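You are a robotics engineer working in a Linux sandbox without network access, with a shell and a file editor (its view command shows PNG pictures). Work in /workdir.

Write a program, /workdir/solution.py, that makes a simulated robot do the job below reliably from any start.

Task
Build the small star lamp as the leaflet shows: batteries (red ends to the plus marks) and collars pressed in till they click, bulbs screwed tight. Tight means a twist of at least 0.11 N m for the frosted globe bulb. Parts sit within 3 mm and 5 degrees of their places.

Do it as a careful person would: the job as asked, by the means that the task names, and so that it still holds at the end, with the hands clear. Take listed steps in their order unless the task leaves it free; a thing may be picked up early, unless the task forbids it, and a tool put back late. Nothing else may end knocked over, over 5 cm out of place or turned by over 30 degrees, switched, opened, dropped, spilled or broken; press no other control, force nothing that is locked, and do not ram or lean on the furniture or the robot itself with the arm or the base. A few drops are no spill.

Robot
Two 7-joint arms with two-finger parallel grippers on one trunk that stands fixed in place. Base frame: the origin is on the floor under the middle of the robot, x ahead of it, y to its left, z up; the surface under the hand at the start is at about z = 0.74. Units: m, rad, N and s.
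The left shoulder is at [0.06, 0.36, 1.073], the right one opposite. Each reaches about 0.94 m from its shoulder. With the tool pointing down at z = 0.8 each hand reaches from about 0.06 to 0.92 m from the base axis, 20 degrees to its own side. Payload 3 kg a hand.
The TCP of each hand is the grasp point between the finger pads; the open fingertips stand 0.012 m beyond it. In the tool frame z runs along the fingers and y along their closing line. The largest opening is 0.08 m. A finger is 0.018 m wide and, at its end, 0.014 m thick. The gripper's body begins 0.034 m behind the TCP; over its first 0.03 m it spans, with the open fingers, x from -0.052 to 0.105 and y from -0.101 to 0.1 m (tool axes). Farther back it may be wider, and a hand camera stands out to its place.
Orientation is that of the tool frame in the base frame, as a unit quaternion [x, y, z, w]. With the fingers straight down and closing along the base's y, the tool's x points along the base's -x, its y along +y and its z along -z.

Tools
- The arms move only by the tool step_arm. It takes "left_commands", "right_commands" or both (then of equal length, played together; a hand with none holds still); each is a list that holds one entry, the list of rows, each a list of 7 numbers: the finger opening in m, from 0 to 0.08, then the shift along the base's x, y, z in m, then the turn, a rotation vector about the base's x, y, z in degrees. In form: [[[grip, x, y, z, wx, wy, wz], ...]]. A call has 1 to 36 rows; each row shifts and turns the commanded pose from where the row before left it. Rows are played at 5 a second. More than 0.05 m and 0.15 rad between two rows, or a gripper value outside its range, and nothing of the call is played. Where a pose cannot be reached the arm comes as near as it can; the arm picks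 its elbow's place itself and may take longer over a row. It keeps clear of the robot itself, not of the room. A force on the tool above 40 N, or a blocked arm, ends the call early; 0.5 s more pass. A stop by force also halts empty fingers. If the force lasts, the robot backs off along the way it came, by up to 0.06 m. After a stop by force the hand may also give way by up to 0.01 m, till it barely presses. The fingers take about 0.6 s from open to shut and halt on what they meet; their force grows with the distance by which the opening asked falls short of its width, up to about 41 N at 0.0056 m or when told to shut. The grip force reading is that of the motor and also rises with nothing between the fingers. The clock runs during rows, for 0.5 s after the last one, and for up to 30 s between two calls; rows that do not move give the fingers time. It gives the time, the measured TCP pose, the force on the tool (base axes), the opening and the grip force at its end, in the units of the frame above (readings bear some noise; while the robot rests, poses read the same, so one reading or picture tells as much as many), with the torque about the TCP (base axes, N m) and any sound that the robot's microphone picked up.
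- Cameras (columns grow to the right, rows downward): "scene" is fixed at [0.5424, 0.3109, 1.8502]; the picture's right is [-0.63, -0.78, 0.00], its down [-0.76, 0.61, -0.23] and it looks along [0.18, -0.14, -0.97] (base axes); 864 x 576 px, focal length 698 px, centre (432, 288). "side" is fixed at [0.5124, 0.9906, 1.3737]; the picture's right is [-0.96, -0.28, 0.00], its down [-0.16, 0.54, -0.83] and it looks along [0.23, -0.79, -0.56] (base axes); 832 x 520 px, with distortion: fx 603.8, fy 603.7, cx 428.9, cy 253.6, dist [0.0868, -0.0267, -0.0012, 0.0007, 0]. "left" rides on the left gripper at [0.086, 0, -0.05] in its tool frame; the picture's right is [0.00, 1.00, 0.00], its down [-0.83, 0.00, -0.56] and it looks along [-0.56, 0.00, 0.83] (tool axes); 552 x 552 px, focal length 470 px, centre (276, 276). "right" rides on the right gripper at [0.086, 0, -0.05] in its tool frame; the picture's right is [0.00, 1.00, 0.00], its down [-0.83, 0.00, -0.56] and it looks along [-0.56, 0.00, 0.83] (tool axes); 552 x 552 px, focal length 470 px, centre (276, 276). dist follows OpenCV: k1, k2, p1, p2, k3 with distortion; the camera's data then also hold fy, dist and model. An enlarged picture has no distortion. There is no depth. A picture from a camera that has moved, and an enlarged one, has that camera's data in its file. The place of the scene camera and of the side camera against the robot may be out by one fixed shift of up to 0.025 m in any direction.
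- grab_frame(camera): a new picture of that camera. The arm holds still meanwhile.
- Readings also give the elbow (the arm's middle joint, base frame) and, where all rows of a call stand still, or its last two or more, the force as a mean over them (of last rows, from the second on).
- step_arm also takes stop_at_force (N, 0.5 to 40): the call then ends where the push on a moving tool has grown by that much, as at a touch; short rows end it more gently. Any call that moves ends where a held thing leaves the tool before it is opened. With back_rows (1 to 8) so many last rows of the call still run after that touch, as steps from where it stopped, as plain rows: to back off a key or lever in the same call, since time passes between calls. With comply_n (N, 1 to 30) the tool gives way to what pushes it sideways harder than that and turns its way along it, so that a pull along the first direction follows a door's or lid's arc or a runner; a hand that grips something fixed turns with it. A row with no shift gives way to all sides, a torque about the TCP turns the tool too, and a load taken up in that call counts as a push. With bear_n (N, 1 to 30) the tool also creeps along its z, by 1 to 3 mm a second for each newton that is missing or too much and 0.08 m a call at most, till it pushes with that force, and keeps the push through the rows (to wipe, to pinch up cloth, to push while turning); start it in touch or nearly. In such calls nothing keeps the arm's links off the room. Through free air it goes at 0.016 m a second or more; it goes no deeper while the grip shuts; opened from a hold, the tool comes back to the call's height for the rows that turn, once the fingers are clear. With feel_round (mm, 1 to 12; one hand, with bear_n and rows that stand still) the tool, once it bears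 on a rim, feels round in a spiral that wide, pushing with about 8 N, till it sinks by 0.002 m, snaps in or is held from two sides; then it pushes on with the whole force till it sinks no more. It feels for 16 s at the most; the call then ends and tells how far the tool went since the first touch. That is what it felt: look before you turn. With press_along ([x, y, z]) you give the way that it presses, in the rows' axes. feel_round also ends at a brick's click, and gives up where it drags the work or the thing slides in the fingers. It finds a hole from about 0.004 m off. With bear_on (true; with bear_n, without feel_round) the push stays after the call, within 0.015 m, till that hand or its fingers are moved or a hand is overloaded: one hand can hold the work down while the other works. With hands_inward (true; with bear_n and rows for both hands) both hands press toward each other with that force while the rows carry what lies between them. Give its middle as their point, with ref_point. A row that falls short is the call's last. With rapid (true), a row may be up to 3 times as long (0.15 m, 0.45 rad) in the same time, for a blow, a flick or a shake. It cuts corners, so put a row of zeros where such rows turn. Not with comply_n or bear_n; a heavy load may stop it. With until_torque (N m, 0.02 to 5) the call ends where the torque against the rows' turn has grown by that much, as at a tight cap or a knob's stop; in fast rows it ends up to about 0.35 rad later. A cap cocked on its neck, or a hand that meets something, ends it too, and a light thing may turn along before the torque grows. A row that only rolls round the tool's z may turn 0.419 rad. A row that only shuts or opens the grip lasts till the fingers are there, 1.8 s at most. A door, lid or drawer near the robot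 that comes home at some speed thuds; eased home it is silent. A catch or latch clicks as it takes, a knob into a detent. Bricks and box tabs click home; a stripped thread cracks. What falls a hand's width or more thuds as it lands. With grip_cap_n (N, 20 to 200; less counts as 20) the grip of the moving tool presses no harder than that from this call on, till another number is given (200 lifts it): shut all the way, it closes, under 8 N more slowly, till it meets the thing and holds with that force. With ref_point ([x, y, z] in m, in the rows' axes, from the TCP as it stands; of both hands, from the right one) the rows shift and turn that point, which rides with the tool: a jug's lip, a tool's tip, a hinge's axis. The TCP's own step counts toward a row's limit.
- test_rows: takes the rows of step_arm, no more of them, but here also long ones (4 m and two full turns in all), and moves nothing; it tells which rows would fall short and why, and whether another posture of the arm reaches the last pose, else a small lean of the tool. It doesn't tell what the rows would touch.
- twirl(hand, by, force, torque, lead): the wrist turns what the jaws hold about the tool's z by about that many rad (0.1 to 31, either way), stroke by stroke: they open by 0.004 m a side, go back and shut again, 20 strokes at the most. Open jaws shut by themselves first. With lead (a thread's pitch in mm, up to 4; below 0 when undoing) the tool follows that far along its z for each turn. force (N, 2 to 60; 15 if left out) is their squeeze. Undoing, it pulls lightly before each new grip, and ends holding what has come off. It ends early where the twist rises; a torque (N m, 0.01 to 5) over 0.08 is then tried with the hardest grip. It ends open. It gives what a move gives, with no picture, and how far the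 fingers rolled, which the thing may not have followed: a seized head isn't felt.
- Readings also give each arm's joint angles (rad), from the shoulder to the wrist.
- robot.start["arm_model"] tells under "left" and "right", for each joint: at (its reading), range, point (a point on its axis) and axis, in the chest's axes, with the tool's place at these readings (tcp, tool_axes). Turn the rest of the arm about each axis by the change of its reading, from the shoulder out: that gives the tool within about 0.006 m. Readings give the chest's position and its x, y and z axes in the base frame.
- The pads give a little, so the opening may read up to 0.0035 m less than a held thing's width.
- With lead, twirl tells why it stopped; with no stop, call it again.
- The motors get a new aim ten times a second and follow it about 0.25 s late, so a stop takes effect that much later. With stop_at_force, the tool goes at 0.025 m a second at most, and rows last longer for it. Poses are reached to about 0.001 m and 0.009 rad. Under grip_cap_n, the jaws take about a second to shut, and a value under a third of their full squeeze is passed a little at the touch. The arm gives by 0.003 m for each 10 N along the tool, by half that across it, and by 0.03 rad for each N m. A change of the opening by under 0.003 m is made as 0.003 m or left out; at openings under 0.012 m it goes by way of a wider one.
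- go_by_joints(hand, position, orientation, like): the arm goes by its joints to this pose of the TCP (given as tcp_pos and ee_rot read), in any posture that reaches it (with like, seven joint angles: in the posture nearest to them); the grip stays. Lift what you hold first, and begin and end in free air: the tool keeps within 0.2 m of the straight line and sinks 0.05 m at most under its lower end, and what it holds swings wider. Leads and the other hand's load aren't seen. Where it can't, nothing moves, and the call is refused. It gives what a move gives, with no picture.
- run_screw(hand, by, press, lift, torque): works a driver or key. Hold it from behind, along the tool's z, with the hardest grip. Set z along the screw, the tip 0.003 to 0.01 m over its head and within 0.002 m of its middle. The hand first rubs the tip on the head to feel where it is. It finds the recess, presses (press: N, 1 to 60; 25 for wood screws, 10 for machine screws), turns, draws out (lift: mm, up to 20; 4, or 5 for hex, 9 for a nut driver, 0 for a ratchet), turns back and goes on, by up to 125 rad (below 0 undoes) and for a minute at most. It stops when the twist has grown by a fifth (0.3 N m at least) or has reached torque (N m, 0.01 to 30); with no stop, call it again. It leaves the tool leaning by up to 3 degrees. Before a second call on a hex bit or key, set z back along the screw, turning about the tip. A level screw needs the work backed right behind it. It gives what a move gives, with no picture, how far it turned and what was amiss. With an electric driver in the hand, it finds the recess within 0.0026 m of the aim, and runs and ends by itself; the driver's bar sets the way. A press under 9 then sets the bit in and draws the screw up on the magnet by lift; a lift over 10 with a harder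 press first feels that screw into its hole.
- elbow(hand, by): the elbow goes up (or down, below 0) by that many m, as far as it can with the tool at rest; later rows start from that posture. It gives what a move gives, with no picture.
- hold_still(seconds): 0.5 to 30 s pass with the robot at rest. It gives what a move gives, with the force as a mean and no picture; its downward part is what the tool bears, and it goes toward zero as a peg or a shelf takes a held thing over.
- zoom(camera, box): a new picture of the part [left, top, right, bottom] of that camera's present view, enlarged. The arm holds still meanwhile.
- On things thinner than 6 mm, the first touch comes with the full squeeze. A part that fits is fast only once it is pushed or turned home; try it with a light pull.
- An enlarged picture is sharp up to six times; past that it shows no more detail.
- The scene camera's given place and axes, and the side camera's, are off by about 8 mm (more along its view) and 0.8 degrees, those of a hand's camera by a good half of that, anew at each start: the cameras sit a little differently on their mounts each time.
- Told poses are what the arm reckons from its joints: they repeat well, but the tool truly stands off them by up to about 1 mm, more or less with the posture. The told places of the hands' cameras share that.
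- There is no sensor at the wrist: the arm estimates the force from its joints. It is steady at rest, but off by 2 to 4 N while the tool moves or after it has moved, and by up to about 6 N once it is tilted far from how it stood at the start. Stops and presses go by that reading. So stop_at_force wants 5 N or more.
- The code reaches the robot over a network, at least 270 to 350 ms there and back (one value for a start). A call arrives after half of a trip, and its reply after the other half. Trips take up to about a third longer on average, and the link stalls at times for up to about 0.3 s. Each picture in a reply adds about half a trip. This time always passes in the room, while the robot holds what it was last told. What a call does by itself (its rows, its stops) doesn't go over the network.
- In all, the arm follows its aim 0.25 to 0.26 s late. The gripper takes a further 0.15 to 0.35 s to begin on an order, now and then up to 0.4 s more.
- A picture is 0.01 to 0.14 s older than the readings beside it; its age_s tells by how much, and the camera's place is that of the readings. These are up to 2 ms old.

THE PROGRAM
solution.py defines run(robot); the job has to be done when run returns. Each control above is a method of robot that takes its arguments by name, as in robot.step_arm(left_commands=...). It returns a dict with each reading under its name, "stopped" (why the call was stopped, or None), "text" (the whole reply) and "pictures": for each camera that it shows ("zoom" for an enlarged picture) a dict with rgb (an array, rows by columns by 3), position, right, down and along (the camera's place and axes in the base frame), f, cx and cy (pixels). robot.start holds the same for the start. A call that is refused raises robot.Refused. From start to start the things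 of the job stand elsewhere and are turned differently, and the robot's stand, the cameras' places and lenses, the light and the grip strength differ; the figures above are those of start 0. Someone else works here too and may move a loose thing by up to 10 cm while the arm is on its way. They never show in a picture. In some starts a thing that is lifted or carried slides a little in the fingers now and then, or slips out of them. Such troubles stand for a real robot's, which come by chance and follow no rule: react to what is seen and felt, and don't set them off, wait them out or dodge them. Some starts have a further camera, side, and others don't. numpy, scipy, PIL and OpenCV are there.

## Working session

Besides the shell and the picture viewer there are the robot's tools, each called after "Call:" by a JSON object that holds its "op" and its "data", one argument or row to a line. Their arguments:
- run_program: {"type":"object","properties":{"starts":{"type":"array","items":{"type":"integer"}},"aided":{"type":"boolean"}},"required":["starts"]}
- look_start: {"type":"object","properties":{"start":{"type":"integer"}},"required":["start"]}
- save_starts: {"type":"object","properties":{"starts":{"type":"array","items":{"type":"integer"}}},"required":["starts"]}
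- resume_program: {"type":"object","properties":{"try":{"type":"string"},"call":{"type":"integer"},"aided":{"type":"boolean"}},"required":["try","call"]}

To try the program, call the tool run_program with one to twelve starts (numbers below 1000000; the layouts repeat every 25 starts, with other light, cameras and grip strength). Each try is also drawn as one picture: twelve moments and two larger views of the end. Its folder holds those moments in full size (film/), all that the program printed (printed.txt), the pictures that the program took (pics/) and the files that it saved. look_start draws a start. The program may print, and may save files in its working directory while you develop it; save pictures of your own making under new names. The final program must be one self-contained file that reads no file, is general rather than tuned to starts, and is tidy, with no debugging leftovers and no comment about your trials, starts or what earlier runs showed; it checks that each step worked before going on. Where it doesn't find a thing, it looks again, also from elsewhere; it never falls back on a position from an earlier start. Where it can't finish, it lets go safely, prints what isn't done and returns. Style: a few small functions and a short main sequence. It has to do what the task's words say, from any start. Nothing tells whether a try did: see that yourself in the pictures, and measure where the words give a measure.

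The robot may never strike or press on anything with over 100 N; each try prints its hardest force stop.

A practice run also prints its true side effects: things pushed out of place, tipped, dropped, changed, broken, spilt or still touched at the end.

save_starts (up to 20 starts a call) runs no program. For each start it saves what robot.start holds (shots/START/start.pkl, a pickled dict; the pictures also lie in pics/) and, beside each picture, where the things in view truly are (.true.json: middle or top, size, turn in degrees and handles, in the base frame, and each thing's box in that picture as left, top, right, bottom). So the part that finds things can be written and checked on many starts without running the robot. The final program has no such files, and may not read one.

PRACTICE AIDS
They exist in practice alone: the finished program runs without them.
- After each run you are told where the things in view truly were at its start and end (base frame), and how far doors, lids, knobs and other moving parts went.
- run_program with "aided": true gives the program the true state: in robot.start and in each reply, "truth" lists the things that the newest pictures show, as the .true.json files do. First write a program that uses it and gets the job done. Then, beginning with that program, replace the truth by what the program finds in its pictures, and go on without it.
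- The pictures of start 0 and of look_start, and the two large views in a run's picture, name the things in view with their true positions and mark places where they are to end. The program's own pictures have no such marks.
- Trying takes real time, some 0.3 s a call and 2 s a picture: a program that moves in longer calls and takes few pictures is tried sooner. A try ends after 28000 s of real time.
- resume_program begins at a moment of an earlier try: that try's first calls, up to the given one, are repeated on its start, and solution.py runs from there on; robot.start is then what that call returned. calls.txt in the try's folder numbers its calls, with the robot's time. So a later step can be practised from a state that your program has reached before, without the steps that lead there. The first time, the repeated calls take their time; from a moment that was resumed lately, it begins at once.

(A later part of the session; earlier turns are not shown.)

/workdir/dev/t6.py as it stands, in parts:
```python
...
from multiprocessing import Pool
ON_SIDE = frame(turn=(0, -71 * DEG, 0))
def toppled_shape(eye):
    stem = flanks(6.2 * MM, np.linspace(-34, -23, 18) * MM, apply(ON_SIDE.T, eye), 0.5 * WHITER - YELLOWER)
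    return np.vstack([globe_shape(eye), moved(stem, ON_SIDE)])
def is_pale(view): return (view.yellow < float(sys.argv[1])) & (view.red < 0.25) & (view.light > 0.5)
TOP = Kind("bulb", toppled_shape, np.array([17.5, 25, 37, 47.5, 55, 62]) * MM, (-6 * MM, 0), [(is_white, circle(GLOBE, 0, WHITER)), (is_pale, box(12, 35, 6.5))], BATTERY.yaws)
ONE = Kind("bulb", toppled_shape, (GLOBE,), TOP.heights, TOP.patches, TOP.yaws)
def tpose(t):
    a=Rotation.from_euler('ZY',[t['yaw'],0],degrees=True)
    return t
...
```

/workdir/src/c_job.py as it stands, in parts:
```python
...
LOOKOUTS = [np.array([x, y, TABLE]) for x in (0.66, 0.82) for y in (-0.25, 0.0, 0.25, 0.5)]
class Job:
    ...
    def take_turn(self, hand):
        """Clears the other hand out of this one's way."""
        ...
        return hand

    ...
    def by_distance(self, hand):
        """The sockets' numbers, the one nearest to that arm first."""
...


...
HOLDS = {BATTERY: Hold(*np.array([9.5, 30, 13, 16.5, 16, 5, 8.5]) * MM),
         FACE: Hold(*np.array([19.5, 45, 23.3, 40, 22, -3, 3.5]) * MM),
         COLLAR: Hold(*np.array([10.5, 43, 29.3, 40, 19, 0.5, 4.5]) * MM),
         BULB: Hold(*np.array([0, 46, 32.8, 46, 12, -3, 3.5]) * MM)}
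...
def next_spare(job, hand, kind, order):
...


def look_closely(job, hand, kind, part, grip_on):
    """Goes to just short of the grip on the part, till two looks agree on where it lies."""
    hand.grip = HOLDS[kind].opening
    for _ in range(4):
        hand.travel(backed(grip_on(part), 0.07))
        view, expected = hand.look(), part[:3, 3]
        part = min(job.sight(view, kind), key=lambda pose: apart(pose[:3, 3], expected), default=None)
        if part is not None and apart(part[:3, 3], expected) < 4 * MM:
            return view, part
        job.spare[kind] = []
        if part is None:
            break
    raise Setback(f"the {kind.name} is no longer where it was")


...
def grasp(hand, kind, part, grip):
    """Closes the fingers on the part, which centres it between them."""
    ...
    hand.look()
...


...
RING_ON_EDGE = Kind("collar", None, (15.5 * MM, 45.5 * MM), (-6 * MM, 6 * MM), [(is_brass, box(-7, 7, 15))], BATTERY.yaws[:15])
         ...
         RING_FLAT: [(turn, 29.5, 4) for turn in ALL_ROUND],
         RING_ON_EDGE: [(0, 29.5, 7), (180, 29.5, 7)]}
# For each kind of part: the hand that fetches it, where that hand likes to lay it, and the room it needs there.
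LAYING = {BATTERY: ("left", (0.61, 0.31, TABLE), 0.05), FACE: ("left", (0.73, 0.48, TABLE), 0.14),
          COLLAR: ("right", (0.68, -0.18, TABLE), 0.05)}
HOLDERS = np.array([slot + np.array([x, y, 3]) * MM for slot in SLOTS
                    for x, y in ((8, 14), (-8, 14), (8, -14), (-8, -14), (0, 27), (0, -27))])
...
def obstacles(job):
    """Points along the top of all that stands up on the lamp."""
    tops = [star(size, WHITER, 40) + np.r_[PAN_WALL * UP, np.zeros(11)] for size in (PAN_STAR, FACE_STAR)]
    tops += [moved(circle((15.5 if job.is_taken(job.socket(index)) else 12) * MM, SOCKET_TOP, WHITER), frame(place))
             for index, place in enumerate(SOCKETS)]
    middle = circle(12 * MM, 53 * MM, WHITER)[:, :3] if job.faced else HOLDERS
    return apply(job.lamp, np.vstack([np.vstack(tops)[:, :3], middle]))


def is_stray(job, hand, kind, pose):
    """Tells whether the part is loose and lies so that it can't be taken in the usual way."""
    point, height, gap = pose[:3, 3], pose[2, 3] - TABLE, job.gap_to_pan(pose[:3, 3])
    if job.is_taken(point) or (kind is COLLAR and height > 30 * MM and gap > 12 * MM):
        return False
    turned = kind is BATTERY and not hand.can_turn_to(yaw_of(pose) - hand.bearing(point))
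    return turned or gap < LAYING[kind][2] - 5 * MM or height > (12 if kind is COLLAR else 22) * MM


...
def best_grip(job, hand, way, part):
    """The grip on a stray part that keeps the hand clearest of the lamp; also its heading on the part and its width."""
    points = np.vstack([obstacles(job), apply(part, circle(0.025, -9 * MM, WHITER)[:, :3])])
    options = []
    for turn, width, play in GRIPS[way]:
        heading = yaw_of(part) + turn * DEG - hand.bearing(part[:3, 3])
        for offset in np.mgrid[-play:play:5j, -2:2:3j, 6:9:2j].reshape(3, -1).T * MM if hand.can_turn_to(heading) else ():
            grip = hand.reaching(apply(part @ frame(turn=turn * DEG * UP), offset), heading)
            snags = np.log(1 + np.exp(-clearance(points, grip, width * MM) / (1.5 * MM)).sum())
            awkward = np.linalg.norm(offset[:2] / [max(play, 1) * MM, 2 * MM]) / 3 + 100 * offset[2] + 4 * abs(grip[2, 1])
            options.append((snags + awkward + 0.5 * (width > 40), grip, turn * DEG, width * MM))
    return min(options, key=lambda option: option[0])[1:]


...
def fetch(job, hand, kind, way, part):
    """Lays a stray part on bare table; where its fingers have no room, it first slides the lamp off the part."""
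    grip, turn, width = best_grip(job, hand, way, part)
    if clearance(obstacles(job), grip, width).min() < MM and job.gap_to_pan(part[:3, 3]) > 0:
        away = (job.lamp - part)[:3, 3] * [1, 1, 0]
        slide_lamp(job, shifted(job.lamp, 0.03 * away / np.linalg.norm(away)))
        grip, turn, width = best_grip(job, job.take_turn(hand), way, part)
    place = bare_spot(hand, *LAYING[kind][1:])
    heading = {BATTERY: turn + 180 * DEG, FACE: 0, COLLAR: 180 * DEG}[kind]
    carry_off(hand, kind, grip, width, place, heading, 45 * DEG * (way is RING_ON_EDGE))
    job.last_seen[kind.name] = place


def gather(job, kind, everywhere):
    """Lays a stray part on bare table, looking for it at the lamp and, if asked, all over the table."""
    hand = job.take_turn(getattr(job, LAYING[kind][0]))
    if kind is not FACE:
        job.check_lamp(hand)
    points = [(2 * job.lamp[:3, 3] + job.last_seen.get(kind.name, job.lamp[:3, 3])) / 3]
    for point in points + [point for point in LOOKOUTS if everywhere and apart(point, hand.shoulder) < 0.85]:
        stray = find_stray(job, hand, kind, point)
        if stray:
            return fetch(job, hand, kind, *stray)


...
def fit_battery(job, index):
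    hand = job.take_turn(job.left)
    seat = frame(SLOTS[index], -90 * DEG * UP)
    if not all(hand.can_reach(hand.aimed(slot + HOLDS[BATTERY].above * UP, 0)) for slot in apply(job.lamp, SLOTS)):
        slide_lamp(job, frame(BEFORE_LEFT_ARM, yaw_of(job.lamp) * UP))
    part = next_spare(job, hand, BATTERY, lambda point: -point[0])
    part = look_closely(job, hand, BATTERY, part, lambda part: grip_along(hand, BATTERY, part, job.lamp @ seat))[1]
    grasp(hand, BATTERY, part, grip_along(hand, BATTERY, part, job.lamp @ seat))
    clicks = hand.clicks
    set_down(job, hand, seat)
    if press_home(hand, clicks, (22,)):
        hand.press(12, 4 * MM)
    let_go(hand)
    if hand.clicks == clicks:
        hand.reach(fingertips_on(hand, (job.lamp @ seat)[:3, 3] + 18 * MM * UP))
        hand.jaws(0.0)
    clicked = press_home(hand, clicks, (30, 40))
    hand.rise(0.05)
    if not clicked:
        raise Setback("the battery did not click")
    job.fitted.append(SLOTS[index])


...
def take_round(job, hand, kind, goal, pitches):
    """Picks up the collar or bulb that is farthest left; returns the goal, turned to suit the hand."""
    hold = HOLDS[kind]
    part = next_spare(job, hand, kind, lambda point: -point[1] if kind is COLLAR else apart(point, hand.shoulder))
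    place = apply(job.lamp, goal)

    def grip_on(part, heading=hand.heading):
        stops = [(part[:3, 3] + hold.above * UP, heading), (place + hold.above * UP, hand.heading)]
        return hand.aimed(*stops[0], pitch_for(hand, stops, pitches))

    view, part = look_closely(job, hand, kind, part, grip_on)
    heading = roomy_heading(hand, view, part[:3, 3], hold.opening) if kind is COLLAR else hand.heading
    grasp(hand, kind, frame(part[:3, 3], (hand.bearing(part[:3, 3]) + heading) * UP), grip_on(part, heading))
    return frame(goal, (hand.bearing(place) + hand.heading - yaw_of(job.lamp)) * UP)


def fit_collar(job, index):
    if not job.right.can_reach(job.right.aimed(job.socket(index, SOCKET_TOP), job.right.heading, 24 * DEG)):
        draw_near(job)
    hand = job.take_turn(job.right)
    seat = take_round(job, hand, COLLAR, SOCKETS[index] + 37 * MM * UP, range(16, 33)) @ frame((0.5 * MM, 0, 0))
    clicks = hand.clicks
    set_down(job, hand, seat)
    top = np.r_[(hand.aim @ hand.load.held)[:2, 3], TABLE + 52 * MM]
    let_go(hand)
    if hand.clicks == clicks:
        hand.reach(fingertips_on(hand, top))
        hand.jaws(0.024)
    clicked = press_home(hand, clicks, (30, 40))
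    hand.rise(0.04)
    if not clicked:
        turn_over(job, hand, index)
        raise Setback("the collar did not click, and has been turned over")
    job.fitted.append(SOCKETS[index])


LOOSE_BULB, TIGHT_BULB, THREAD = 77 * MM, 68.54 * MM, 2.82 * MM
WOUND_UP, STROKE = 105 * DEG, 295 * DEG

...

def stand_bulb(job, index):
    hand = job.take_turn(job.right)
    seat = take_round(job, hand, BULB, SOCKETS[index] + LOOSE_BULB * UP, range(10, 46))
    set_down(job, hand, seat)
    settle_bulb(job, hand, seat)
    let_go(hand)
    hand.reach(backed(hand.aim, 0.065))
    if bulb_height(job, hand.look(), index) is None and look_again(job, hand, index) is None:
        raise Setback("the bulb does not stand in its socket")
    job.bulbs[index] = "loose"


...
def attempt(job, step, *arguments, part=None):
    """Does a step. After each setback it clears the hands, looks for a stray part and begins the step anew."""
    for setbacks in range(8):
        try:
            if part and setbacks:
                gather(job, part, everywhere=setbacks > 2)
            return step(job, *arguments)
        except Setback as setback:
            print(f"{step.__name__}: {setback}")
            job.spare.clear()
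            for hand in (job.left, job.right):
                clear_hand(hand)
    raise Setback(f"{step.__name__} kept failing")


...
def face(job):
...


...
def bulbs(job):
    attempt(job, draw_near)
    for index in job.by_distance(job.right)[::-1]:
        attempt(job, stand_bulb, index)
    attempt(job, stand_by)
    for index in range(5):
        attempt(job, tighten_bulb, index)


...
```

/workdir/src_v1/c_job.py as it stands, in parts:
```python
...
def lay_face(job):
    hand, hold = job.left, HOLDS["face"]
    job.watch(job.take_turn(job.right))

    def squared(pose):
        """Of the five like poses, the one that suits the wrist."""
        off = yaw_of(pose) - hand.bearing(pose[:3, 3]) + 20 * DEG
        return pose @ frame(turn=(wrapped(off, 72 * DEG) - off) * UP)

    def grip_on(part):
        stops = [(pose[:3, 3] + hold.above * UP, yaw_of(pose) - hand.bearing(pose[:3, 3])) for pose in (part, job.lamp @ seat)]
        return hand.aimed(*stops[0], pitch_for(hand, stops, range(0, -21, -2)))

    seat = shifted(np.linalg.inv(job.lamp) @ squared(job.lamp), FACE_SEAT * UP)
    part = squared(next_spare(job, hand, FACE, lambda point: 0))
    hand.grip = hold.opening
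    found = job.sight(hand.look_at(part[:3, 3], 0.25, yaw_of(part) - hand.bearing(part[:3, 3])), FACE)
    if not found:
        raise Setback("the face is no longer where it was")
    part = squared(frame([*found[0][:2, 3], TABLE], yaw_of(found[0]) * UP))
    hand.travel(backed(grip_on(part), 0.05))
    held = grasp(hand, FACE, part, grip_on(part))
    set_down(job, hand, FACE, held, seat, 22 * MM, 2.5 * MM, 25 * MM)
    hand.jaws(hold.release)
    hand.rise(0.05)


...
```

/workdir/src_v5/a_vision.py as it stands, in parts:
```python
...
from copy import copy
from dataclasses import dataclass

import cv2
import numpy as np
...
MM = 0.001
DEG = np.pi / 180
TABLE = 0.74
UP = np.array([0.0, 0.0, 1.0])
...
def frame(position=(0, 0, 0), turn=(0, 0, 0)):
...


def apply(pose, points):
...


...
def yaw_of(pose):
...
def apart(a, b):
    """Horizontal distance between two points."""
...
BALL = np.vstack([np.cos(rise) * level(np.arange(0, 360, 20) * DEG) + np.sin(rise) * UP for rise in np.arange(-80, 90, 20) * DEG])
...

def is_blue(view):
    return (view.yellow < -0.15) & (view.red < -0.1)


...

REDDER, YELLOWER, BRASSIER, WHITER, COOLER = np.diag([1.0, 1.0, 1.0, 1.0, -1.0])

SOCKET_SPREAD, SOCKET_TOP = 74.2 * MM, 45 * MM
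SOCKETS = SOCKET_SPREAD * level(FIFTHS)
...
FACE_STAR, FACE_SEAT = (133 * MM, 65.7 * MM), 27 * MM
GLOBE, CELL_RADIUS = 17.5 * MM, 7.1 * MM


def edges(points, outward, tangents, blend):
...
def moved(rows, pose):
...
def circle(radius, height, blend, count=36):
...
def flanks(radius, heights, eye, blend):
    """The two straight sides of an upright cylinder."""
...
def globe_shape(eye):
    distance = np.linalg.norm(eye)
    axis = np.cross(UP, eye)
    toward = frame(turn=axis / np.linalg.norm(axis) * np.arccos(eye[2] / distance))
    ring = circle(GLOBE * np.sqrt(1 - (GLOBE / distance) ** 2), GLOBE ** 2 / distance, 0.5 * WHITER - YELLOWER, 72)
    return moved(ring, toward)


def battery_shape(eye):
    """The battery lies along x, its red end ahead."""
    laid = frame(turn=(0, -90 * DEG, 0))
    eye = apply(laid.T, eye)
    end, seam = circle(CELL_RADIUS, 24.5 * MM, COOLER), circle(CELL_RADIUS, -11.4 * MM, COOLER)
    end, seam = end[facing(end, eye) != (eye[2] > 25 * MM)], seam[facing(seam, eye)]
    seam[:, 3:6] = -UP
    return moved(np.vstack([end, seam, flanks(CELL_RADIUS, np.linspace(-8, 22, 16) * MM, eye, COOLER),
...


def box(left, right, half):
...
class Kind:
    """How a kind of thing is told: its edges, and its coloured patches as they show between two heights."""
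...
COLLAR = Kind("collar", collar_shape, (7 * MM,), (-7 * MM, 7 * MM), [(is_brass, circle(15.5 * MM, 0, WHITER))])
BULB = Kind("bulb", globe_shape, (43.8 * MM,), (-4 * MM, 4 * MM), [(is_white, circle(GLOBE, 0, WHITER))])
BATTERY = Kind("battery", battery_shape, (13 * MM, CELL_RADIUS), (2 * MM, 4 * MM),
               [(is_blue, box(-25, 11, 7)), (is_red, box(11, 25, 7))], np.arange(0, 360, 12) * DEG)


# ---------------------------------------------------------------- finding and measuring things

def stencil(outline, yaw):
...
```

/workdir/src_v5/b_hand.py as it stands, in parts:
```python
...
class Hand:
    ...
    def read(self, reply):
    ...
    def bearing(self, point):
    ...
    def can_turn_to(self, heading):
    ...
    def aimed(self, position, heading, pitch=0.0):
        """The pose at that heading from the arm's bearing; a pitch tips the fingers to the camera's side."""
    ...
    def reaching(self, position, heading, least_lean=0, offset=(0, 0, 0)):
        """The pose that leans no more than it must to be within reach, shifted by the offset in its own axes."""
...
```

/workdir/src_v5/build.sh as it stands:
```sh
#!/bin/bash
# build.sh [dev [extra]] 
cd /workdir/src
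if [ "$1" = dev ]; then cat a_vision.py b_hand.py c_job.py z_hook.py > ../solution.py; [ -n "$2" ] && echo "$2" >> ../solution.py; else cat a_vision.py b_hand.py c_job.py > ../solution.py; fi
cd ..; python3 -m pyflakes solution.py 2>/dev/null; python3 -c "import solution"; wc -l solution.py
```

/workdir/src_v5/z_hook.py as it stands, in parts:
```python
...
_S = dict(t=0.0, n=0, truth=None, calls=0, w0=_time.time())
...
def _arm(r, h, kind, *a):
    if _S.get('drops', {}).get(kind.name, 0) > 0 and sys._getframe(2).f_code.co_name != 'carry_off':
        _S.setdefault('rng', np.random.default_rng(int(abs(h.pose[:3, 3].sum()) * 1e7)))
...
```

```bash
cd /workdir/src; python3 - <<'EOF'
def rep(a,b):
    global s
    assert s.count(a)==1,(s.count(a),a); s=s.replace(a,b)
s=open('a_vision.py').read()
rep('''def is_blue(view):''','''def is_pale(view):
    return (view.yellow < 0.38) & (view.red < 0.25) & (view.light > 0.5)


def is_blue(view):''')
rep('''np.diag([1.0, 1.0, 1.0, 1.0, -1.0])
''','''np.diag([1.0, 1.0, 1.0, 1.0, -1.0])
PALER = 0.5 * WHITER - YELLOWER
''')
rep('''GLOBE, CELL_RADIUS = 17.5 * MM, 7.1 * MM
''','''GLOBE, CELL_RADIUS = 17.5 * MM, 7.1 * MM
ON_SIDE = frame(turn=(0, -71 * DEG, 0))
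''')
rep('GLOBE ** 2 / distance, 0.5 * WHITER - YELLOWER, 72)','GLOBE ** 2 / distance, PALER, 72)')
rep('''def battery_shape(eye):''','''def toppled_shape(eye):
    """A bulb that lies on its side, its stem ahead along x."""
    stem = flanks(6.2 * MM, np.linspace(-34, -23, 18) * MM, apply(ON_SIDE.T, eye), PALER)
    return np.vstack([globe_shape(eye), moved(stem, ON_SIDE)])


def battery_shape(eye):''')
rep('''np.arange(0, 360, 12) * DEG)

''','''np.arange(0, 360, 12) * DEG)
TOPPLED = Kind("bulb", toppled_shape, np.array([17.5, 25, 37, 47.5, 55, 62]) * MM, (-6 * MM, 0),
               BULB.patches + [(is_pale, box(12, 35, 6.5))], BATTERY.yaws)

''')
open('a_vision.py','w').write(s)

s=open('c_job.py').read()
rep('''def look_closely(job, hand, kind, part, grip_on):
    """Goes to just short of the grip on the part, till two looks agree on where it lies."""
    hand.grip = HOLDS[kind].opening
''','''def look_closely(job, hand, kind, part, grip_on):
    """Goes to just short of the grip on the part, till two looks agree on where it lies."""
''')
rep('''    part = next_spare(job, hand, BATTERY, lambda point: -point[0])
''','''    part = next_spare(job, hand, BATTERY, lambda point: -point[0])
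    hand.grip = HOLDS[BATTERY].opening
''')
rep('''    view, part = look_closely(job, hand, kind, part, grip_on)
''','''    hand.grip = hold.opening
    view, part = look_closely(job, hand, kind, part, grip_on)
''')
rep('''         RING_ON_EDGE: [(0, 29.5, 7), (180, 29.5, 7)]}''','''         RING_ON_EDGE: [(0, 29.5, 7), (180, 29.5, 7)],
         TOPPLED: [(turn, 32.8, 2) for turn in (-40, -20, 0, 20, 40, 140, 160, 180)]}''')
rep('''COLLAR: ("right", (0.68, -0.18, TABLE), 0.05)}''','''COLLAR: ("right", (0.68, -0.18, TABLE), 0.05), BULB: ("right", (0.68, -0.2, TABLE), 0.07)}''')
rep('''    middle = circle(12 * MM, 53 * MM, WHITER)[:, :3] if job.faced else HOLDERS
    return apply(job.lamp, np.vstack([np.vstack(tops)[:, :3], middle]))''',
'''    middle = circle(12 * MM, 53 * MM, WHITER)[:, :3] if job.faced else HOLDERS
    globes = [SOCKETS[index] + LOOSE_BULB * UP + GLOBE * BALL for index in job.bulbs]
    return apply(job.lamp, np.vstack([np.vstack(tops)[:, :3], middle, *globes]))''')
rep('''    return turned or gap < LAYING''','''    return turned or kind is BULB or gap < LAYING''')
rep('''        for offset in np.mgrid[-play:play:5j, -2:2:3j, 6:9:2j].reshape(3, -1).T * MM if hand.can_turn_to(heading) else ():
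            grip = hand.reaching(apply(part @ frame(turn=turn * DEG * UP), offset), heading)
''','''        offsets = np.mgrid[-play:play:5j, -2:2:3j, 6:9:2j].reshape(3, -1).T * MM
        for offset, lean in product(offsets, (0, 25) if job.bulbs else (0,)) if hand.can_turn_to(heading) else ():
            grip = hand.reaching(apply(part @ frame(turn=turn * DEG * UP), offset), heading, lean)
''')
rep('''    points = np.vstack([obstacles(job), apply(part, circle(0.025, -9 * MM, WHITER)[:, :3])])''',
'''    floor = circle(0.025, -GLOBE if way is TOPPLED else -9 * MM, WHITER)[:, :3]
    points = np.vstack([obstacles(job), apply(part, floor)])''')
rep('''FACE: 0, COLLAR: 180 * DEG}[kind]''','''FACE: 0, COLLAR: 180 * DEG, BULB: turn}[kind]''')
rep('''    job.last_seen[kind.name] = place


def gather(job, kind, everywhere):
    """Lays a stray part on bare table, looking for it at the lamp and, if asked, all over the table."""''','''    if way is TOPPLED:
        job.spare[TOPPLED] = [frame(place + GLOBE * UP, hand.bearing(place) * UP)]
    else:
        job.last_seen[kind.name] = place


def gather(job, kind, places):
    """Looks for a stray part at so many places, first where it was carried, and lays it on bare table."""''')
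rep('''    points = [(2 * job.lamp[:3, 3] + job.last_seen.get(kind.name, job.lamp[:3, 3])) / 3]
    for point in points + [point for point in LOOKOUTS if everywhere and apart(point, hand.shoulder) < 0.85]:
''','''    middle = job.lamp[:3, 3]
    points = [(2 * middle + job.last_seen.get(kind.name, middle)) / 3, middle]
    for point in (points + [point for point in LOOKOUTS if apart(point, hand.shoulder) < 0.87])[:places]:
''')
rep('''gather(job, part, everywhere=setbacks > 2)''','''gather(job, part, places=setbacks if setbacks < 3 else None)''')
rep('''    """Picks up the collar or bulb that is farthest left; returns the goal, turned to suit the hand."""''','''    """Picks up the next collar or bulb, with a pitch that also suits the goal on the lamp."""''')
rep('''    return frame(goal, (hand.bearing(place) + hand.heading - yaw_of(job.lamp)) * UP)
''','''

def round_seat(job, hand, goal):
    """The seat of a round part at that goal on the lamp, turned to suit the hand."""
    return frame(goal, (hand.bearing(apply(job.lamp, goal)) + hand.heading - yaw_of(job.lamp)) * UP)
''')
rep('''    seat = take_round(job, hand, COLLAR, SOCKETS[index] + 37 * MM * UP, range(16, 33)) @ frame((0.5 * MM, 0, 0))
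''','''    seat = round_seat(job, hand, SOCKETS[index] + 37 * MM * UP) @ frame((0.5 * MM, 0, 0))
    take_round(job, hand, COLLAR, seat[:3, 3], range(16, 33))
''')
rep('''def stand_bulb(job, index):
    hand = job.take_turn(job.right)
    seat = take_round(job, hand, BULB, SOCKETS[index] + LOOSE_BULB * UP, range(10, 46))
''','''def take_toppled(job, hand):
    """Picks up a bulb that lies on its side so that it hangs upright once the hand is pitched the other way."""
    def grip_on(part):
        return hand.aimed(part[:3, 3], yaw_of(part) - hand.bearing(part[:3, 3]), -26 * DEG)

    hand.grip = HOLDS[BULB].opening
    part = look_closely(job, hand, TOPPLED, job.spare[TOPPLED].pop(), grip_on)[1]
    grasp(hand, BULB, part @ ON_SIDE, grip_on(part))


def stand_bulb(job, index):
    hand = job.take_turn(job.right)
    seat = round_seat(job, hand, SOCKETS[index] + LOOSE_BULB * UP)
    if job.spare.get(TOPPLED):
        take_toppled(job, hand)
    else:
        take_round(job, hand, BULB, seat[:3, 3], range(10, 46))
''')
rep('attempt(job, stand_bulb, index)','attempt(job, stand_bulb, index, part=BULB)')
rep('''LOOSE_BULB, TIGHT_BULB, THREAD = 77 * MM, 68.54 * MM, 2.82 * MM
''','')
open('c_job.py','w').write(s)
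s=open('a_vision.py').read()
rep('''ON_SIDE = frame(''','''LOOSE_BULB, TIGHT_BULB, THREAD = 77 * MM, 68.54 * MM, 2.82 * MM
ON_SIDE = frame(''')
rep('''from dataclasses import dataclass
''','''from dataclasses import dataclass
from itertools import product
''')
open('a_vision.py','w').write(s)
EOF
cd ..; cat > dev/e6.py <<'EOF'
def _run(robot):
    job = Job(robot); attempt(job, find_pan); face(job); attempt(job, draw_near)
    _S.update(span=(0.3, 0.95), peek=1, maxfail=8)
    import os
    s = int(os.getcwd().split('start')[-1]) if 'start' in os.getcwd() else 0
    for k, index in enumerate(job.by_distance(job.right)[::-1]):
        _S['drops'] = dict(bulb=int(k in (s % 3, 3 + s % 2)))
        attempt(job, stand_bulb, index, part=BULB)
EOF
python3 - <<'EOF'
s=open('/workdir/src/z_hook.py').read()
s=s.replace("sys._getframe(2).f_code.co_name != 'carry_off'","sys._getframe(2).f_code.co_name not in ('carry_off', 'take_toppled')")
open('/workdir/src/z_hook.py','w').write(s)
EOF
src/build.sh dev "$(cat dev/e6.py)"; cat dev/e3.py | head -8
```

```text
1451 solution.py
import os
_S['span'] = (0.25, 0.8)
def _views(job, hand, point, names):
    job.take_turn(hand)
    vs = [hand.look_at(point, 0.32, -hand.sign * h * DEG) for h in (-90, 0, 90, 179.9)]
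    _log('  VIEWS', [v.n for v in vs], [(t['name'], t['centre'], t['yaw'], t.get('tilt')) for t in _S['truth'] if t['name'] in names])
def _run(robot):
    job = Job(robot); _S['job'] = job
```

Call:
{"op": "run_program", "data": {
  "starts": [0,1,2,3,4,5],
  "aided": true
}}

```text
start 0: the program ran to its end; ended at 1064 s after 450 calls; force stops 0; side effects: none; picture: runs/037_start0/film.png
truly, at the start (base frame, m): black star pan middle [0.774, 0.147, 0.762], turned -96.0 degrees; copper star face middle [0.763, 0.485, 0.753], turned -68.0 degrees; blue battery middle [0.598, -0.039, 0.753], turned -92.0 degrees; blue battery middle [0.639, -0.041, 0.753], turned -91.0 degrees; brass collar middle [0.708, -0.045, 0.747], turned -114.0 degrees; brass collar middle [0.727, -0.098, 0.747], turned -84.0 degrees; brass collar middle [0.711, -0.206, 0.747], turned -89.0 degrees; brass collar middle [0.628, -0.132, 0.747], turned -114.0 degrees; brass collar middle [0.76, -0.269, 0.747], turned -68.0 degrees; frosted globe bulb middle [0.876, -0.069, 0.773], turned -89.0 degrees; frosted globe bulb middle [0.877, -0.137, 0.773], turned -89.0 degrees; frosted globe bulb middle [0.878, -0.205, 0.773], turned -89.0 degrees; frosted globe bulb middle [0.812, -0.104, 0.773], turned -89.0 degrees; frosted globe bulb middle [0.813, -0.172, 0.773], turned -89.0 degrees; gingerbread fence middle [0.699, -0.397, 0.77], turned -90.0 degrees; flat-topped fir biscuit middle [0.749, -0.402, 0.785], turned -90.0 degrees
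truly, at the end (base frame, m): black star pan middle [0.673, 0.168, 0.762], turned -95.0 degrees; copper star face middle [0.673, 0.168, 0.779], turned -96.0 degrees; blue battery middle [0.598, -0.039, 0.753], turned -92.0 degrees; blue battery middle [0.639, -0.041, 0.753], turned -91.0 degrees; brass collar middle [0.708, -0.045, 0.747], turned -114.0 degrees; brass collar middle [0.727, -0.098, 0.747], turned -84.0 degrees; brass collar middle [0.711, -0.206, 0.747], turned -89.0 degrees; brass collar middle [0.628, -0.132, 0.747], turned -114.0 degrees; brass collar middle [0.76, -0.269, 0.747], turned -68.0 degrees; frosted globe bulb middle [0.628, -0.207, 0.754], turned 128.0 degrees; frosted globe bulb middle [0.605, 0.218, 0.806], turned -61.0 degrees; frosted globe bulb middle [0.734, 0.162, 0.806], turned -67.0 degrees; frosted globe bulb middle [0.69, 0.237, 0.806], turned -70.0 degrees; frosted globe bulb middle [0.699, -0.152, 0.754], turned 140.0 degrees; battery rest middle [0.619, -0.04, 0.744], turned -92.0 degrees; gingerbread fence middle [0.699, -0.397, 0.77], turned -90.0 degrees
stand_bulb: the bulb slipped out of the fingers
stand_bulb: the bulb is no longer where it was
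stand_bulb: the bulb slipped out of the fingers
stand_bulb: no bulb is to be seen
stand_bulb: the bulb is no longer where it was
stand_bulb: the bulb is no longer where it was
stand_bulb: the bulb is no longer where it was
stand_bulb: the bulb is no longer where it was
Traceback (most recent call last):
  File "solution.py", line 1441, in run
    try: _run(_Robot(robot))
         ~~~~^^^^^^^^^^^^^^^
  File "solution.py", line 1451, in _run
    attempt(job, stand_bulb, index, part=BULB)
    ~~~~~~~^^^^^^^^^^^^^^^^^^^^^^^^^^^^^^^^^^^
  File "solution.py", line 1427, in attempt
    r = _attempt(job, step, *a, **kw)
  File "solution.py", line 1288, in attempt
    return step(job, *arguments)
  File "solution.py", line 1182, in stand_bulb
    take_toppled(job, hand)
    ~~~~~~~~~~~~^^^^^^^^^^^
  File "solution.py", line 1174, in take_toppled
    part = look_closely(job, hand, TOPPLED, job.spare[TOPPLED].pop(), grip_on)[1]
           ~~~~~~~~~~~~^^^^^^^^^^^^^^^^^^^^^^^^^^^^^^^^^^^^^^^^^^^^^^^^^^^^^^^
  File "solution.py", line 1377, in g
    r = f(*a, **k); after(r, *a, **k); return r
  File "solution.py", line 734, in look_closely
    raise Setback(f"the {kind.name} is no longer where it was")
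          ~~~~~~~^^^^^^^^^^^^^^^^^^^^^^^^^^^^^^^^^^^^^^^^^^^^^^
  File "solution.py", line 1419, in _sb2
    if _S['fails'] > _S.get('maxfail', 99): raise RuntimeError('dev: too many setbacks')
                                            ^^^^^^^^^^^^^^^^^^^^^^^^^^^^^^^^^^^^^^^^^^^^
RuntimeError: dev: too many setbacks

start 1: the program ran to its end; ended at 1369 s after 573 calls; force stops 0; side effects: none; picture: runs/037_start1/film.png
truly, at the start (base frame, m): black star pan middle [0.786, 0.146, 0.762], turned -77.0 degrees; copper star face middle [0.807, 0.482, 0.753], turned -108.0 degrees; blue battery middle [0.63, -0.057, 0.753], turned -109.0 degrees; blue battery middle [0.669, -0.07, 0.753], turned -109.0 degrees; brass collar middle [0.736, -0.078, 0.747], turned -90.0 degrees; brass collar middle [0.719, -0.125, 0.747], turned -94.0 degrees; brass collar middle [0.707, -0.223, 0.747], turned -82.0 degrees; brass collar middle [0.662, -0.14, 0.747], turned -87.0 degrees; brass collar middle [0.606, -0.193, 0.747], turned -109.0 degrees; frosted globe bulb middle [0.869, -0.071, 0.773], turned -90.0 degrees; frosted globe bulb middle [0.869, -0.139, 0.773], turned -90.0 degrees; frosted globe bulb middle [0.869, -0.207, 0.773], turned -90.0 degrees; frosted globe bulb middle [0.805, -0.105, 0.773], turned -90.0 degrees; frosted globe bulb middle [0.805, -0.173, 0.773], turned -90.0 degrees; battery rest middle [0.65, -0.063, 0.744], turned -109.0 degrees; gingerbread fence middle [0.699, -0.397, 0.77], turned -90.0 degrees
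truly, at the end (base frame, m): black star pan middle [0.684, 0.144, 0.762], turned -83.0 degrees; copper star face middle [0.676, 0.131, 0.779], turned -155.0 degrees; blue battery middle [0.63, -0.057, 0.753], turned -109.0 degrees; blue battery middle [0.67, -0.07, 0.753], turned -109.0 degrees; brass collar middle [0.736, -0.078, 0.747], turned -90.0 degrees; brass collar middle [0.723, -0.125, 0.747], turned -93.0 degrees; brass collar middle [0.707, -0.223, 0.747], turned -82.0 degrees; brass collar middle [0.659, -0.143, 0.747], turned -91.0 degrees; brass collar middle [0.606, -0.193, 0.747], turned -109.0 degrees; frosted globe bulb middle [0.686, -0.182, 0.733], turned -29.0 degrees; frosted globe bulb middle [0.606, 0.178, 0.806], turned -60.0 degrees; frosted globe bulb middle [0.703, 0.075, 0.806], turned -67.0 degrees; frosted globe bulb middle [0.685, 0.215, 0.806], turned 88.0 degrees; frosted globe bulb middle [0.745, 0.152, 0.806], turned -67.0 degrees; battery rest middle [0.65, -0.063, 0.744], turned -109.0 degrees
stand_bulb: the bulb slipped out of the fingers
stand_bulb: the bulb slipped out of the fingers
stand_bulb: no bulb is to be seen
stand_bulb: no bulb is to be seen
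stand_bulb: no bulb is to be seen
stand_bulb: no bulb is to be seen
stand_bulb: no bulb is to be seen
stand_bulb: no bulb is to be seen
Traceback (most recent call last):
  File "solution.py", line 1441, in run
    try: _run(_Robot(robot))
         ~~~~^^^^^^^^^^^^^^^
  File "solution.py", line 1451, in _run
    attempt(job, stand_bulb, index, part=BULB)
    ~~~~~~~^^^^^^^^^^^^^^^^^^^^^^^^^^^^^^^^^^^
  File "solution.py", line 1427, in attempt
    r = _attempt(job, step, *a, **kw)
  File "solution.py", line 1288, in attempt
    return step(job, *arguments)
  File "solution.py", line 1184, in stand_bulb
    take_round(job, hand, BULB, seat[:3, 3], range(10, 46))
    ~~~~~~~~~~^^^^^^^^^^^^^^^^^^^^^^^^^^^^^^^^^^^^^^^^^^^^^
  File "solution.py", line 1101, in take_round
    part = next_spare(job, hand, kind, lambda point: -point[1] if kind is COLLAR else apart(point, hand.shoulder))
  File "solution.py", line 718, in next_spare
    job.spare[kind] = job.search(hand, kind)
                      ~~~~~~~~~~^^^^^^^^^^^^
  File "solution.py", line 608, in search
    raise Setback(f"no {kind.name} is to be seen")
          ~~~~~~~^^^^^^^^^^^^^^^^^^^^^^^^^^^^^^^^^
  File "solution.py", line 1419, in _sb2
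    if _S['fails'] > _S.get('maxfail', 99): raise RuntimeError('dev: too many setbacks')
                                            ^^^^^^^^^^^^^^^^^^^^^^^^^^^^^^^^^^^^^^^^^^^^
RuntimeError: dev: too many setbacks

start 2: the program ran to its end; ended at 760 s after 326 calls; force stops 0; side effects: sl bulb3 is still touched; picture: runs/037_start2/film.png
truly, at the start (base frame, m): black star pan middle [0.711, 0.135, 0.762], turned -81.0 degrees; copper star face middle [0.784, 0.467, 0.753], turned -94.0 degrees; blue battery middle [0.613, -0.071, 0.753], turned -94.0 degrees; blue battery middle [0.654, -0.074, 0.753], turned -94.0 degrees; brass collar middle [0.716, -0.046, 0.747], turned -86.0 degrees; brass collar middle [0.746, -0.114, 0.747], turned -128.0 degrees; brass collar middle [0.704, -0.233, 0.747], turned -102.0 degrees; brass collar middle [0.597, -0.157, 0.747], turned -108.0 degrees; brass collar middle [0.726, -0.172, 0.747], turned -110.0 degrees; frosted globe bulb middle [0.892, -0.109, 0.773], turned -85.0 degrees; frosted globe bulb middle [0.897, -0.177, 0.773], turned -85.0 degrees; frosted globe bulb middle [0.903, -0.245, 0.773], turned -85.0 degrees; frosted globe bulb middle [0.831, -0.148, 0.773], turned -85.0 degrees; frosted globe bulb middle [0.836, -0.216, 0.773], turned -85.0 degrees; gingerbread fence middle [0.699, -0.397, 0.77], turned -90.0 degrees; battery rest middle [0.634, -0.072, 0.744], turned -94.0 degrees
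truly, at the end (base frame, m): black star pan middle [0.68, 0.145, 0.762], turned -85.0 degrees; copper star face middle [0.671, 0.133, 0.78], turned -157.0 degrees; blue battery middle [0.613, -0.071, 0.753], turned -94.0 degrees; blue battery middle [0.654, -0.074, 0.753], turned -94.0 degrees; brass collar middle [0.711, -0.047, 0.747], turned -91.0 degrees; brass collar middle [0.733, -0.118, 0.747], turned -90.0 degrees; brass collar middle [0.704, -0.233, 0.747], turned -102.0 degrees; brass collar middle [0.597, -0.157, 0.747], turned -108.0 degrees; brass collar middle [0.726, -0.172, 0.747], turned -110.0 degrees; frosted globe bulb middle [0.76, 0.101, 0.754], turned -99.0 degrees; frosted globe bulb middle [0.695, 0.076, 0.806], turned -63.0 degrees; frosted globe bulb middle [0.635, -0.232, 0.754], turned -74.0 degrees; frosted globe bulb middle [0.684, 0.216, 0.806], turned -56.0 degrees; frosted globe bulb middle [0.741, 0.15, 0.806], turned -61.0 degrees; battery rest middle [0.634, -0.072, 0.744], turned -94.0 degrees; gingerbread fence middle [0.699, -0.397, 0.77], turned -90.0 degrees
stand_bulb: the bulb slipped out of the fingers
stand_bulb: the bulb is no longer where it was
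stand_bulb: the bulb slipped out of the fingers
stand_bulb: the fingers met something beside the lamp
stand_bulb: the fingers met something beside the lamp
stand_bulb: the fingers met something beside the lamp
stand_bulb: the fingers met something beside the lamp
stand_bulb: the fingers met something beside the lamp
Traceback (most recent call last):
  File "solution.py", line 1441, in run
    try: _run(_Robot(robot))
         ~~~~^^^^^^^^^^^^^^^
  File "solution.py", line 1451, in _run
    attempt(job, stand_bulb, index, part=BULB)
    ~~~~~~~^^^^^^^^^^^^^^^^^^^^^^^^^^^^^^^^^^^
  File "solution.py", line 1427, in attempt
    r = _attempt(job, step, *a, **kw)
  File "solution.py", line 1287, in attempt
    gather(job, part, places=setbacks if setbacks < 3 else None)
    ~~~~~~^^^^^^^^^^^^^^^^^^^^^^^^^^^^^^^^^^^^^^^^^^^^^^^^^^^^^^
  File "solution.py", line 998, in gather
    return fetch(job, hand, kind, *stray)
  File "solution.py", line 977, in fetch
    slide_lamp(job, shifted(job.lamp, 0.03 * away / np.linalg.norm(away)))
    ~~~~~~~~~~^^^^^^^^^^^^^^^^^^^^^^^^^^^^^^^^^^^^^^^^^^^^^^^^^^^^^^^^^^^^
  File "solution.py", line 861, in slide_lamp
    close_on(hand, "lamp", width, grip)
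    ~~~~~~~~^^^^^^^^^^^^^^^^^^^^^^^^^^^
  File "solution.py", line 741, in close_on
    raise Setback(f"the fingers met something beside the {name}")
          ~~~~~~~^^^^^^^^^^^^^^^^^^^^^^^^^^^^^^^^^^^^^^^^^^^^^^^^
  File "solution.py", line 1419, in _sb2
    if _S['fails'] > _S.get('maxfail', 99): raise RuntimeError('dev: too many setbacks')
                                            ^^^^^^^^^^^^^^^^^^^^^^^^^^^^^^^^^^^^^^^^^^^^
RuntimeError: dev: too many setbacks

start 3: the program ran to its end; ended at 1466 s after 608 calls; force stops 0; side effects: none; picture: runs/037_start3/film.png
truly, at the start (base frame, m): black star pan middle [0.751, 0.132, 0.762], turned -91.0 degrees; copper star face middle [0.697, 0.434, 0.753], turned -90.0 degrees; blue battery middle [0.634, -0.071, 0.753], turned -82.0 degrees; blue battery middle [0.675, -0.065, 0.753], turned -82.0 degrees; brass collar middle [0.727, -0.038, 0.747], turned -80.0 degrees; brass collar middle [0.717, -0.136, 0.747], turned -89.0 degrees; brass collar middle [0.721, -0.207, 0.747], turned -97.0 degrees; brass collar middle [0.645, -0.137, 0.747], turned -78.0 degrees; brass collar middle [0.631, -0.198, 0.747], turned -93.0 degrees; frosted globe bulb middle [0.862, -0.074, 0.773], turned -91.0 degrees; frosted globe bulb middle [0.861, -0.142, 0.773], turned -91.0 degrees; frosted globe bulb middle [0.86, -0.21, 0.773], turned -91.0 degrees; frosted globe bulb middle [0.798, -0.107, 0.773], turned -91.0 degrees; frosted globe bulb middle [0.797, -0.175, 0.773], turned -91.0 degrees; gingerbread fence middle [0.699, -0.397, 0.77], turned -90.0 degrees; flat-topped fir biscuit middle [0.749, -0.402, 0.785], turned -90.0 degrees
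truly, at the end (base frame, m): black star pan middle [0.683, 0.144, 0.762], turned -91.0 degrees; copper star face middle [0.673, 0.133, 0.779], turned -163.0 degrees; blue battery middle [0.634, -0.071, 0.753], turned -82.0 degrees; blue battery middle [0.675, -0.065, 0.753], turned -82.0 degrees; brass collar middle [0.727, -0.038, 0.747], turned -80.0 degrees; brass collar middle [0.717, -0.136, 0.747], turned -89.0 degrees; brass collar middle [0.721, -0.207, 0.747], turned -97.0 degrees; brass collar middle [0.645, -0.137, 0.747], turned -78.0 degrees; brass collar middle [0.631, -0.198, 0.747], turned -93.0 degrees; frosted globe bulb middle [0.692, 0.074, 0.806], turned -76.0 degrees; frosted globe bulb middle [0.611, 0.188, 0.806], turned -61.0 degrees; frosted globe bulb middle [0.744, 0.143, 0.806], turned -65.0 degrees; frosted globe bulb middle [0.694, 0.214, 0.806], turned -68.0 degrees; frosted globe bulb middle [0.574, -0.001, 0.733], turned -22.0 degrees; battery rest middle [0.654, -0.068, 0.744], turned -82.0 degrees
stand_bulb: the bulb slipped out of the fingers
stand_bulb: no bulb is to be seen
stand_bulb: the right hand can't reach [ 0.77  -0.281  0.82 ]
stand_bulb: no bulb is to be seen
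stand_bulb: the bulb is no longer where it was
stand_bulb: the bulb does not stand in its socket
stand_bulb: no bulb is to be seen
stand_bulb: no bulb is to be seen
Traceback (most recent call last):
  File "solution.py", line 1441, in run
    try: _run(_Robot(robot))
         ~~~~^^^^^^^^^^^^^^^
  File "solution.py", line 1451, in _run
    attempt(job, stand_bulb, index, part=BULB)
    ~~~~~~~^^^^^^^^^^^^^^^^^^^^^^^^^^^^^^^^^^^
  File "solution.py", line 1427, in attempt
    r = _attempt(job, step, *a, **kw)
  File "solution.py", line 1288, in attempt
    return step(job, *arguments)
  File "solution.py", line 1184, in stand_bulb
    take_round(job, hand, BULB, seat[:3, 3], range(10, 46))
    ~~~~~~~~~~^^^^^^^^^^^^^^^^^^^^^^^^^^^^^^^^^^^^^^^^^^^^^
  File "solution.py", line 1101, in take_round
    part = next_spare(job, hand, kind, lambda point: -point[1] if kind is COLLAR else apart(point, hand.shoulder))
  File "solution.py", line 718, in next_spare
    job.spare[kind] = job.search(hand, kind)
                      ~~~~~~~~~~^^^^^^^^^^^^
  File "solution.py", line 608, in search
    raise Setback(f"no {kind.name} is to be seen")
          ~~~~~~~^^^^^^^^^^^^^^^^^^^^^^^^^^^^^^^^^
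  File "solution.py", line 1419, in _sb2
    if _S['fails'] > _S.get('maxfail', 99): raise RuntimeError('dev: too many setbacks')
                                            ^^^^^^^^^^^^^^^^^^^^^^^^^^^^^^^^^^^^^^^^^^^^
RuntimeError: dev: too many setbacks

start 4: the program ran to its end; ended at 749 s after 319 calls; force stops 0; side effects: sl bulb4 is still touched; picture: runs/037_start4/film.png
truly, at the start (base frame, m): black star pan middle [0.792, 0.129, 0.762], turned -92.0 degrees; copper star face middle [0.711, 0.479, 0.753], turned -85.0 degrees; blue battery middle [0.617, -0.067, 0.753], turned -87.0 degrees; blue battery middle [0.659, -0.065, 0.753], turned -87.0 degrees; brass collar middle [0.726, -0.063, 0.747], turned -92.0 degrees; brass collar middle [0.724, -0.129, 0.747], turned -58.0 degrees; brass collar middle [0.737, -0.214, 0.747], turned -105.0 degrees; brass collar middle [0.647, -0.148, 0.747], turned -86.0 degrees; brass collar middle [0.668, -0.198, 0.747], turned -82.0 degrees; frosted globe bulb middle [0.881, -0.093, 0.773], turned -89.0 degrees; frosted globe bulb middle [0.882, -0.161, 0.773], turned -89.0 degrees; frosted globe bulb middle [0.883, -0.229, 0.773], turned -89.0 degrees; frosted globe bulb middle [0.817, -0.128, 0.773], turned -89.0 degrees; frosted globe bulb middle [0.818, -0.196, 0.773], turned -89.0 degrees; gingerbread fence middle [0.699, -0.397, 0.77], turned -90.0 degrees; battery rest middle [0.638, -0.065, 0.744], turned -87.0 degrees
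truly, at the end (base frame, m): black star pan middle [0.685, 0.146, 0.762], turned -89.0 degrees; copper star face middle [0.683, 0.146, 0.78], turned -89.0 degrees; blue battery middle [0.617, -0.067, 0.753], turned -87.0 degrees; blue battery middle [0.659, -0.065, 0.753], turned -87.0 degrees; brass collar middle [0.726, -0.063, 0.747], turned -92.0 degrees; brass collar middle [0.724, -0.129, 0.747], turned -58.0 degrees; brass collar middle [0.737, -0.214, 0.747], turned -105.0 degrees; brass collar middle [0.647, -0.148, 0.747], turned -86.0 degrees; brass collar middle [0.668, -0.198, 0.747], turned -82.0 degrees; frosted globe bulb middle [0.773, 0.084, 0.754], turned 92.0 degrees; frosted globe bulb middle [0.611, 0.187, 0.806], turned -58.0 degrees; frosted globe bulb middle [0.746, 0.147, 0.806], turned -62.0 degrees; frosted globe bulb middle [0.692, -0.283, 0.754], turned -43.0 degrees; frosted globe bulb middle [0.693, 0.216, 0.806], turned -56.0 degrees; battery rest middle [0.638, -0.065, 0.744], turned -87.0 degrees; gingerbread fence middle [0.699, -0.397, 0.77], turned -90.0 degrees
stand_bulb: the bulb slipped out of the fingers
stand_bulb: the bulb is no longer where it was
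stand_bulb: the bulb slipped out of the fingers
stand_bulb: the fingers met something beside the lamp
stand_bulb: the fingers met something beside the lamp
stand_bulb: the fingers met something beside the lamp
stand_bulb: the fingers met something beside the lamp
stand_bulb: the fingers met something beside the lamp
Traceback (most recent call last):
  File "solution.py", line 1441, in run
    try: _run(_Robot(robot))
         ~~~~^^^^^^^^^^^^^^^
  File "solution.py", line 1451, in _run
    attempt(job, stand_bulb, index, part=BULB)
    ~~~~~~~^^^^^^^^^^^^^^^^^^^^^^^^^^^^^^^^^^^
  File "solution.py", line 1427, in attempt
    r = _attempt(job, step, *a, **kw)
  File "solution.py", line 1287, in attempt
    gather(job, part, places=setbacks if setbacks < 3 else None)
    ~~~~~~^^^^^^^^^^^^^^^^^^^^^^^^^^^^^^^^^^^^^^^^^^^^^^^^^^^^^^
  File "solution.py", line 998, in gather
    return fetch(job, hand, kind, *stray)
  File "solution.py", line 977, in fetch
    slide_lamp(job, shifted(job.lamp, 0.03 * away / np.linalg.norm(away)))
    ~~~~~~~~~~^^^^^^^^^^^^^^^^^^^^^^^^^^^^^^^^^^^^^^^^^^^^^^^^^^^^^^^^^^^^
  File "solution.py", line 861, in slide_lamp
    close_on(hand, "lamp", width, grip)
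    ~~~~~~~~^^^^^^^^^^^^^^^^^^^^^^^^^^^
  File "solution.py", line 741, in close_on
    raise Setback(f"the fingers met something beside the {name}")
          ~~~~~~~^^^^^^^^^^^^^^^^^^^^^^^^^^^^^^^^^^^^^^^^^^^^^^^^
  File "solution.py", line 1419, in _sb2
    if _S['fails'] > _S.get('maxfail', 99): raise RuntimeError('dev: too many setbacks')
                                            ^^^^^^^^^^^^^^^^^^^^^^^^^^^^^^^^^^^^^^^^^^^^
RuntimeError: dev: too many setbacks

start 5: the program ran to its end; ended at 1295 s after 549 calls; force stops 0; side effects: none; picture: runs/037_start5/film.png
truly, at the start (base frame, m): black star pan middle [0.747, 0.162, 0.762], turned -90.0 degrees; copper star face middle [0.757, 0.477, 0.753], turned -88.0 degrees; blue battery middle [0.617, -0.033, 0.753], turned -94.0 degrees; blue battery middle [0.658, -0.035, 0.753], turned -93.0 degrees; brass collar middle [0.743, -0.028, 0.747], turned -75.0 degrees; brass collar middle [0.708, -0.129, 0.747], turned -86.0 degrees; brass collar middle [0.745, -0.18, 0.747], turned -87.0 degrees; brass collar middle [0.638, -0.122, 0.747], turned -55.0 degrees; brass collar middle [0.733, -0.25, 0.747], turned -59.0 degrees; frosted globe bulb middle [0.875, -0.068, 0.773], turned -72.0 degrees; frosted globe bulb middle [0.895, -0.133, 0.773], turned -72.0 degrees; frosted globe bulb middle [0.916, -0.198, 0.773], turned -72.0 degrees; frosted globe bulb middle [0.824, -0.12, 0.773], turned -72.0 degrees; frosted globe bulb middle [0.845, -0.185, 0.773], turned -72.0 degrees; gingerbread fence middle [0.699, -0.397, 0.77], turned -90.0 degrees; flat-topped fir biscuit middle [0.749, -0.402, 0.785], turned -90.0 degrees
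truly, at the end (base frame, m): black star pan middle [0.686, 0.142, 0.762], turned -92.0 degrees; copper star face middle [0.677, 0.13, 0.779], turned -164.0 degrees; blue battery middle [0.617, -0.033, 0.753], turned -94.0 degrees; blue battery middle [0.658, -0.035, 0.753], turned -93.0 degrees; brass collar middle [0.743, -0.028, 0.747], turned -75.0 degrees; brass collar middle [0.708, -0.129, 0.747], turned -86.0 degrees; brass collar middle [0.745, -0.18, 0.747], turned -87.0 degrees; brass collar middle [0.638, -0.122, 0.747], turned -55.0 degrees; brass collar middle [0.733, -0.25, 0.747], turned -59.0 degrees; frosted globe bulb middle [0.672, -0.2, 0.754], turned -175.0 degrees; frosted globe bulb middle [0.615, 0.188, 0.806], turned -48.0 degrees; frosted globe bulb middle [0.694, 0.071, 0.806], turned -49.0 degrees; frosted globe bulb middle [0.699, 0.212, 0.806], turned -45.0 degrees; frosted globe bulb middle [0.747, 0.14, 0.806], turned -49.0 degrees; battery rest middle [0.638, -0.033, 0.744], turned -93.0 degrees; gingerbread fence middle [0.699, -0.397, 0.77], turned -90.0 degrees
stand_bulb: the bulb slipped out of the fingers
stand_bulb: no bulb is to be seen
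stand_bulb: no bulb is to be seen
stand_bulb: the right hand can't reach [0.58  0.059 0.85 ]
stand_bulb: the bulb is no longer where it was
stand_bulb: the bulb is no longer where it was
stand_bulb: the bulb is no longer where it was
stand_bulb: the bulb is no longer where it was
Traceback (most recent call last):
  File "solution.py", line 1441, in run
    try: _run(_Robot(robot))
         ~~~~^^^^^^^^^^^^^^^
  File "solution.py", line 1451, in _run
    attempt(job, stand_bulb, index, part=BULB)
    ~~~~~~~^^^^^^^^^^^^^^^^^^^^^^^^^^^^^^^^^^^
  File "solution.py", line 1427, in attempt
    r = _attempt(job, step, *a, **kw)
  File "solution.py", line 1288, in attempt
    return step(job, *arguments)
  File "solution.py", line 1182, in stand_bulb
    take_toppled(job, hand)
    ~~~~~~~~~~~~^^^^^^^^^^^
  File "solution.py", line 1174, in take_toppled
    part = look_closely(job, hand, TOPPLED, job.spare[TOPPLED].pop(), grip_on)[1]
           ~~~~~~~~~~~~^^^^^^^^^^^^^^^^^^^^^^^^^^^^^^^^^^^^^^^^^^^^^^^^^^^^^^^
  File "solution.py", line 1377, in g
    r = f(*a, **k); after(r, *a, **k); return r
  File "solution.py", line 734, in look_closely
    raise Setback(f"the {kind.name} is no longer where it was")
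          ~~~~~~~^^^^^^^^^^^^^^^^^^^^^^^^^^^^^^^^^^^^^^^^^^^^^^
  File "solution.py", line 1419, in _sb2
    if _S['fails'] > _S.get('maxfail', 99): raise RuntimeError('dev: too many setbacks')
                                            ^^^^^^^^^^^^^^^^^^^^^^^^^^^^^^^^^^^^^^^^^^^^
RuntimeError: dev: too many setbacks
```

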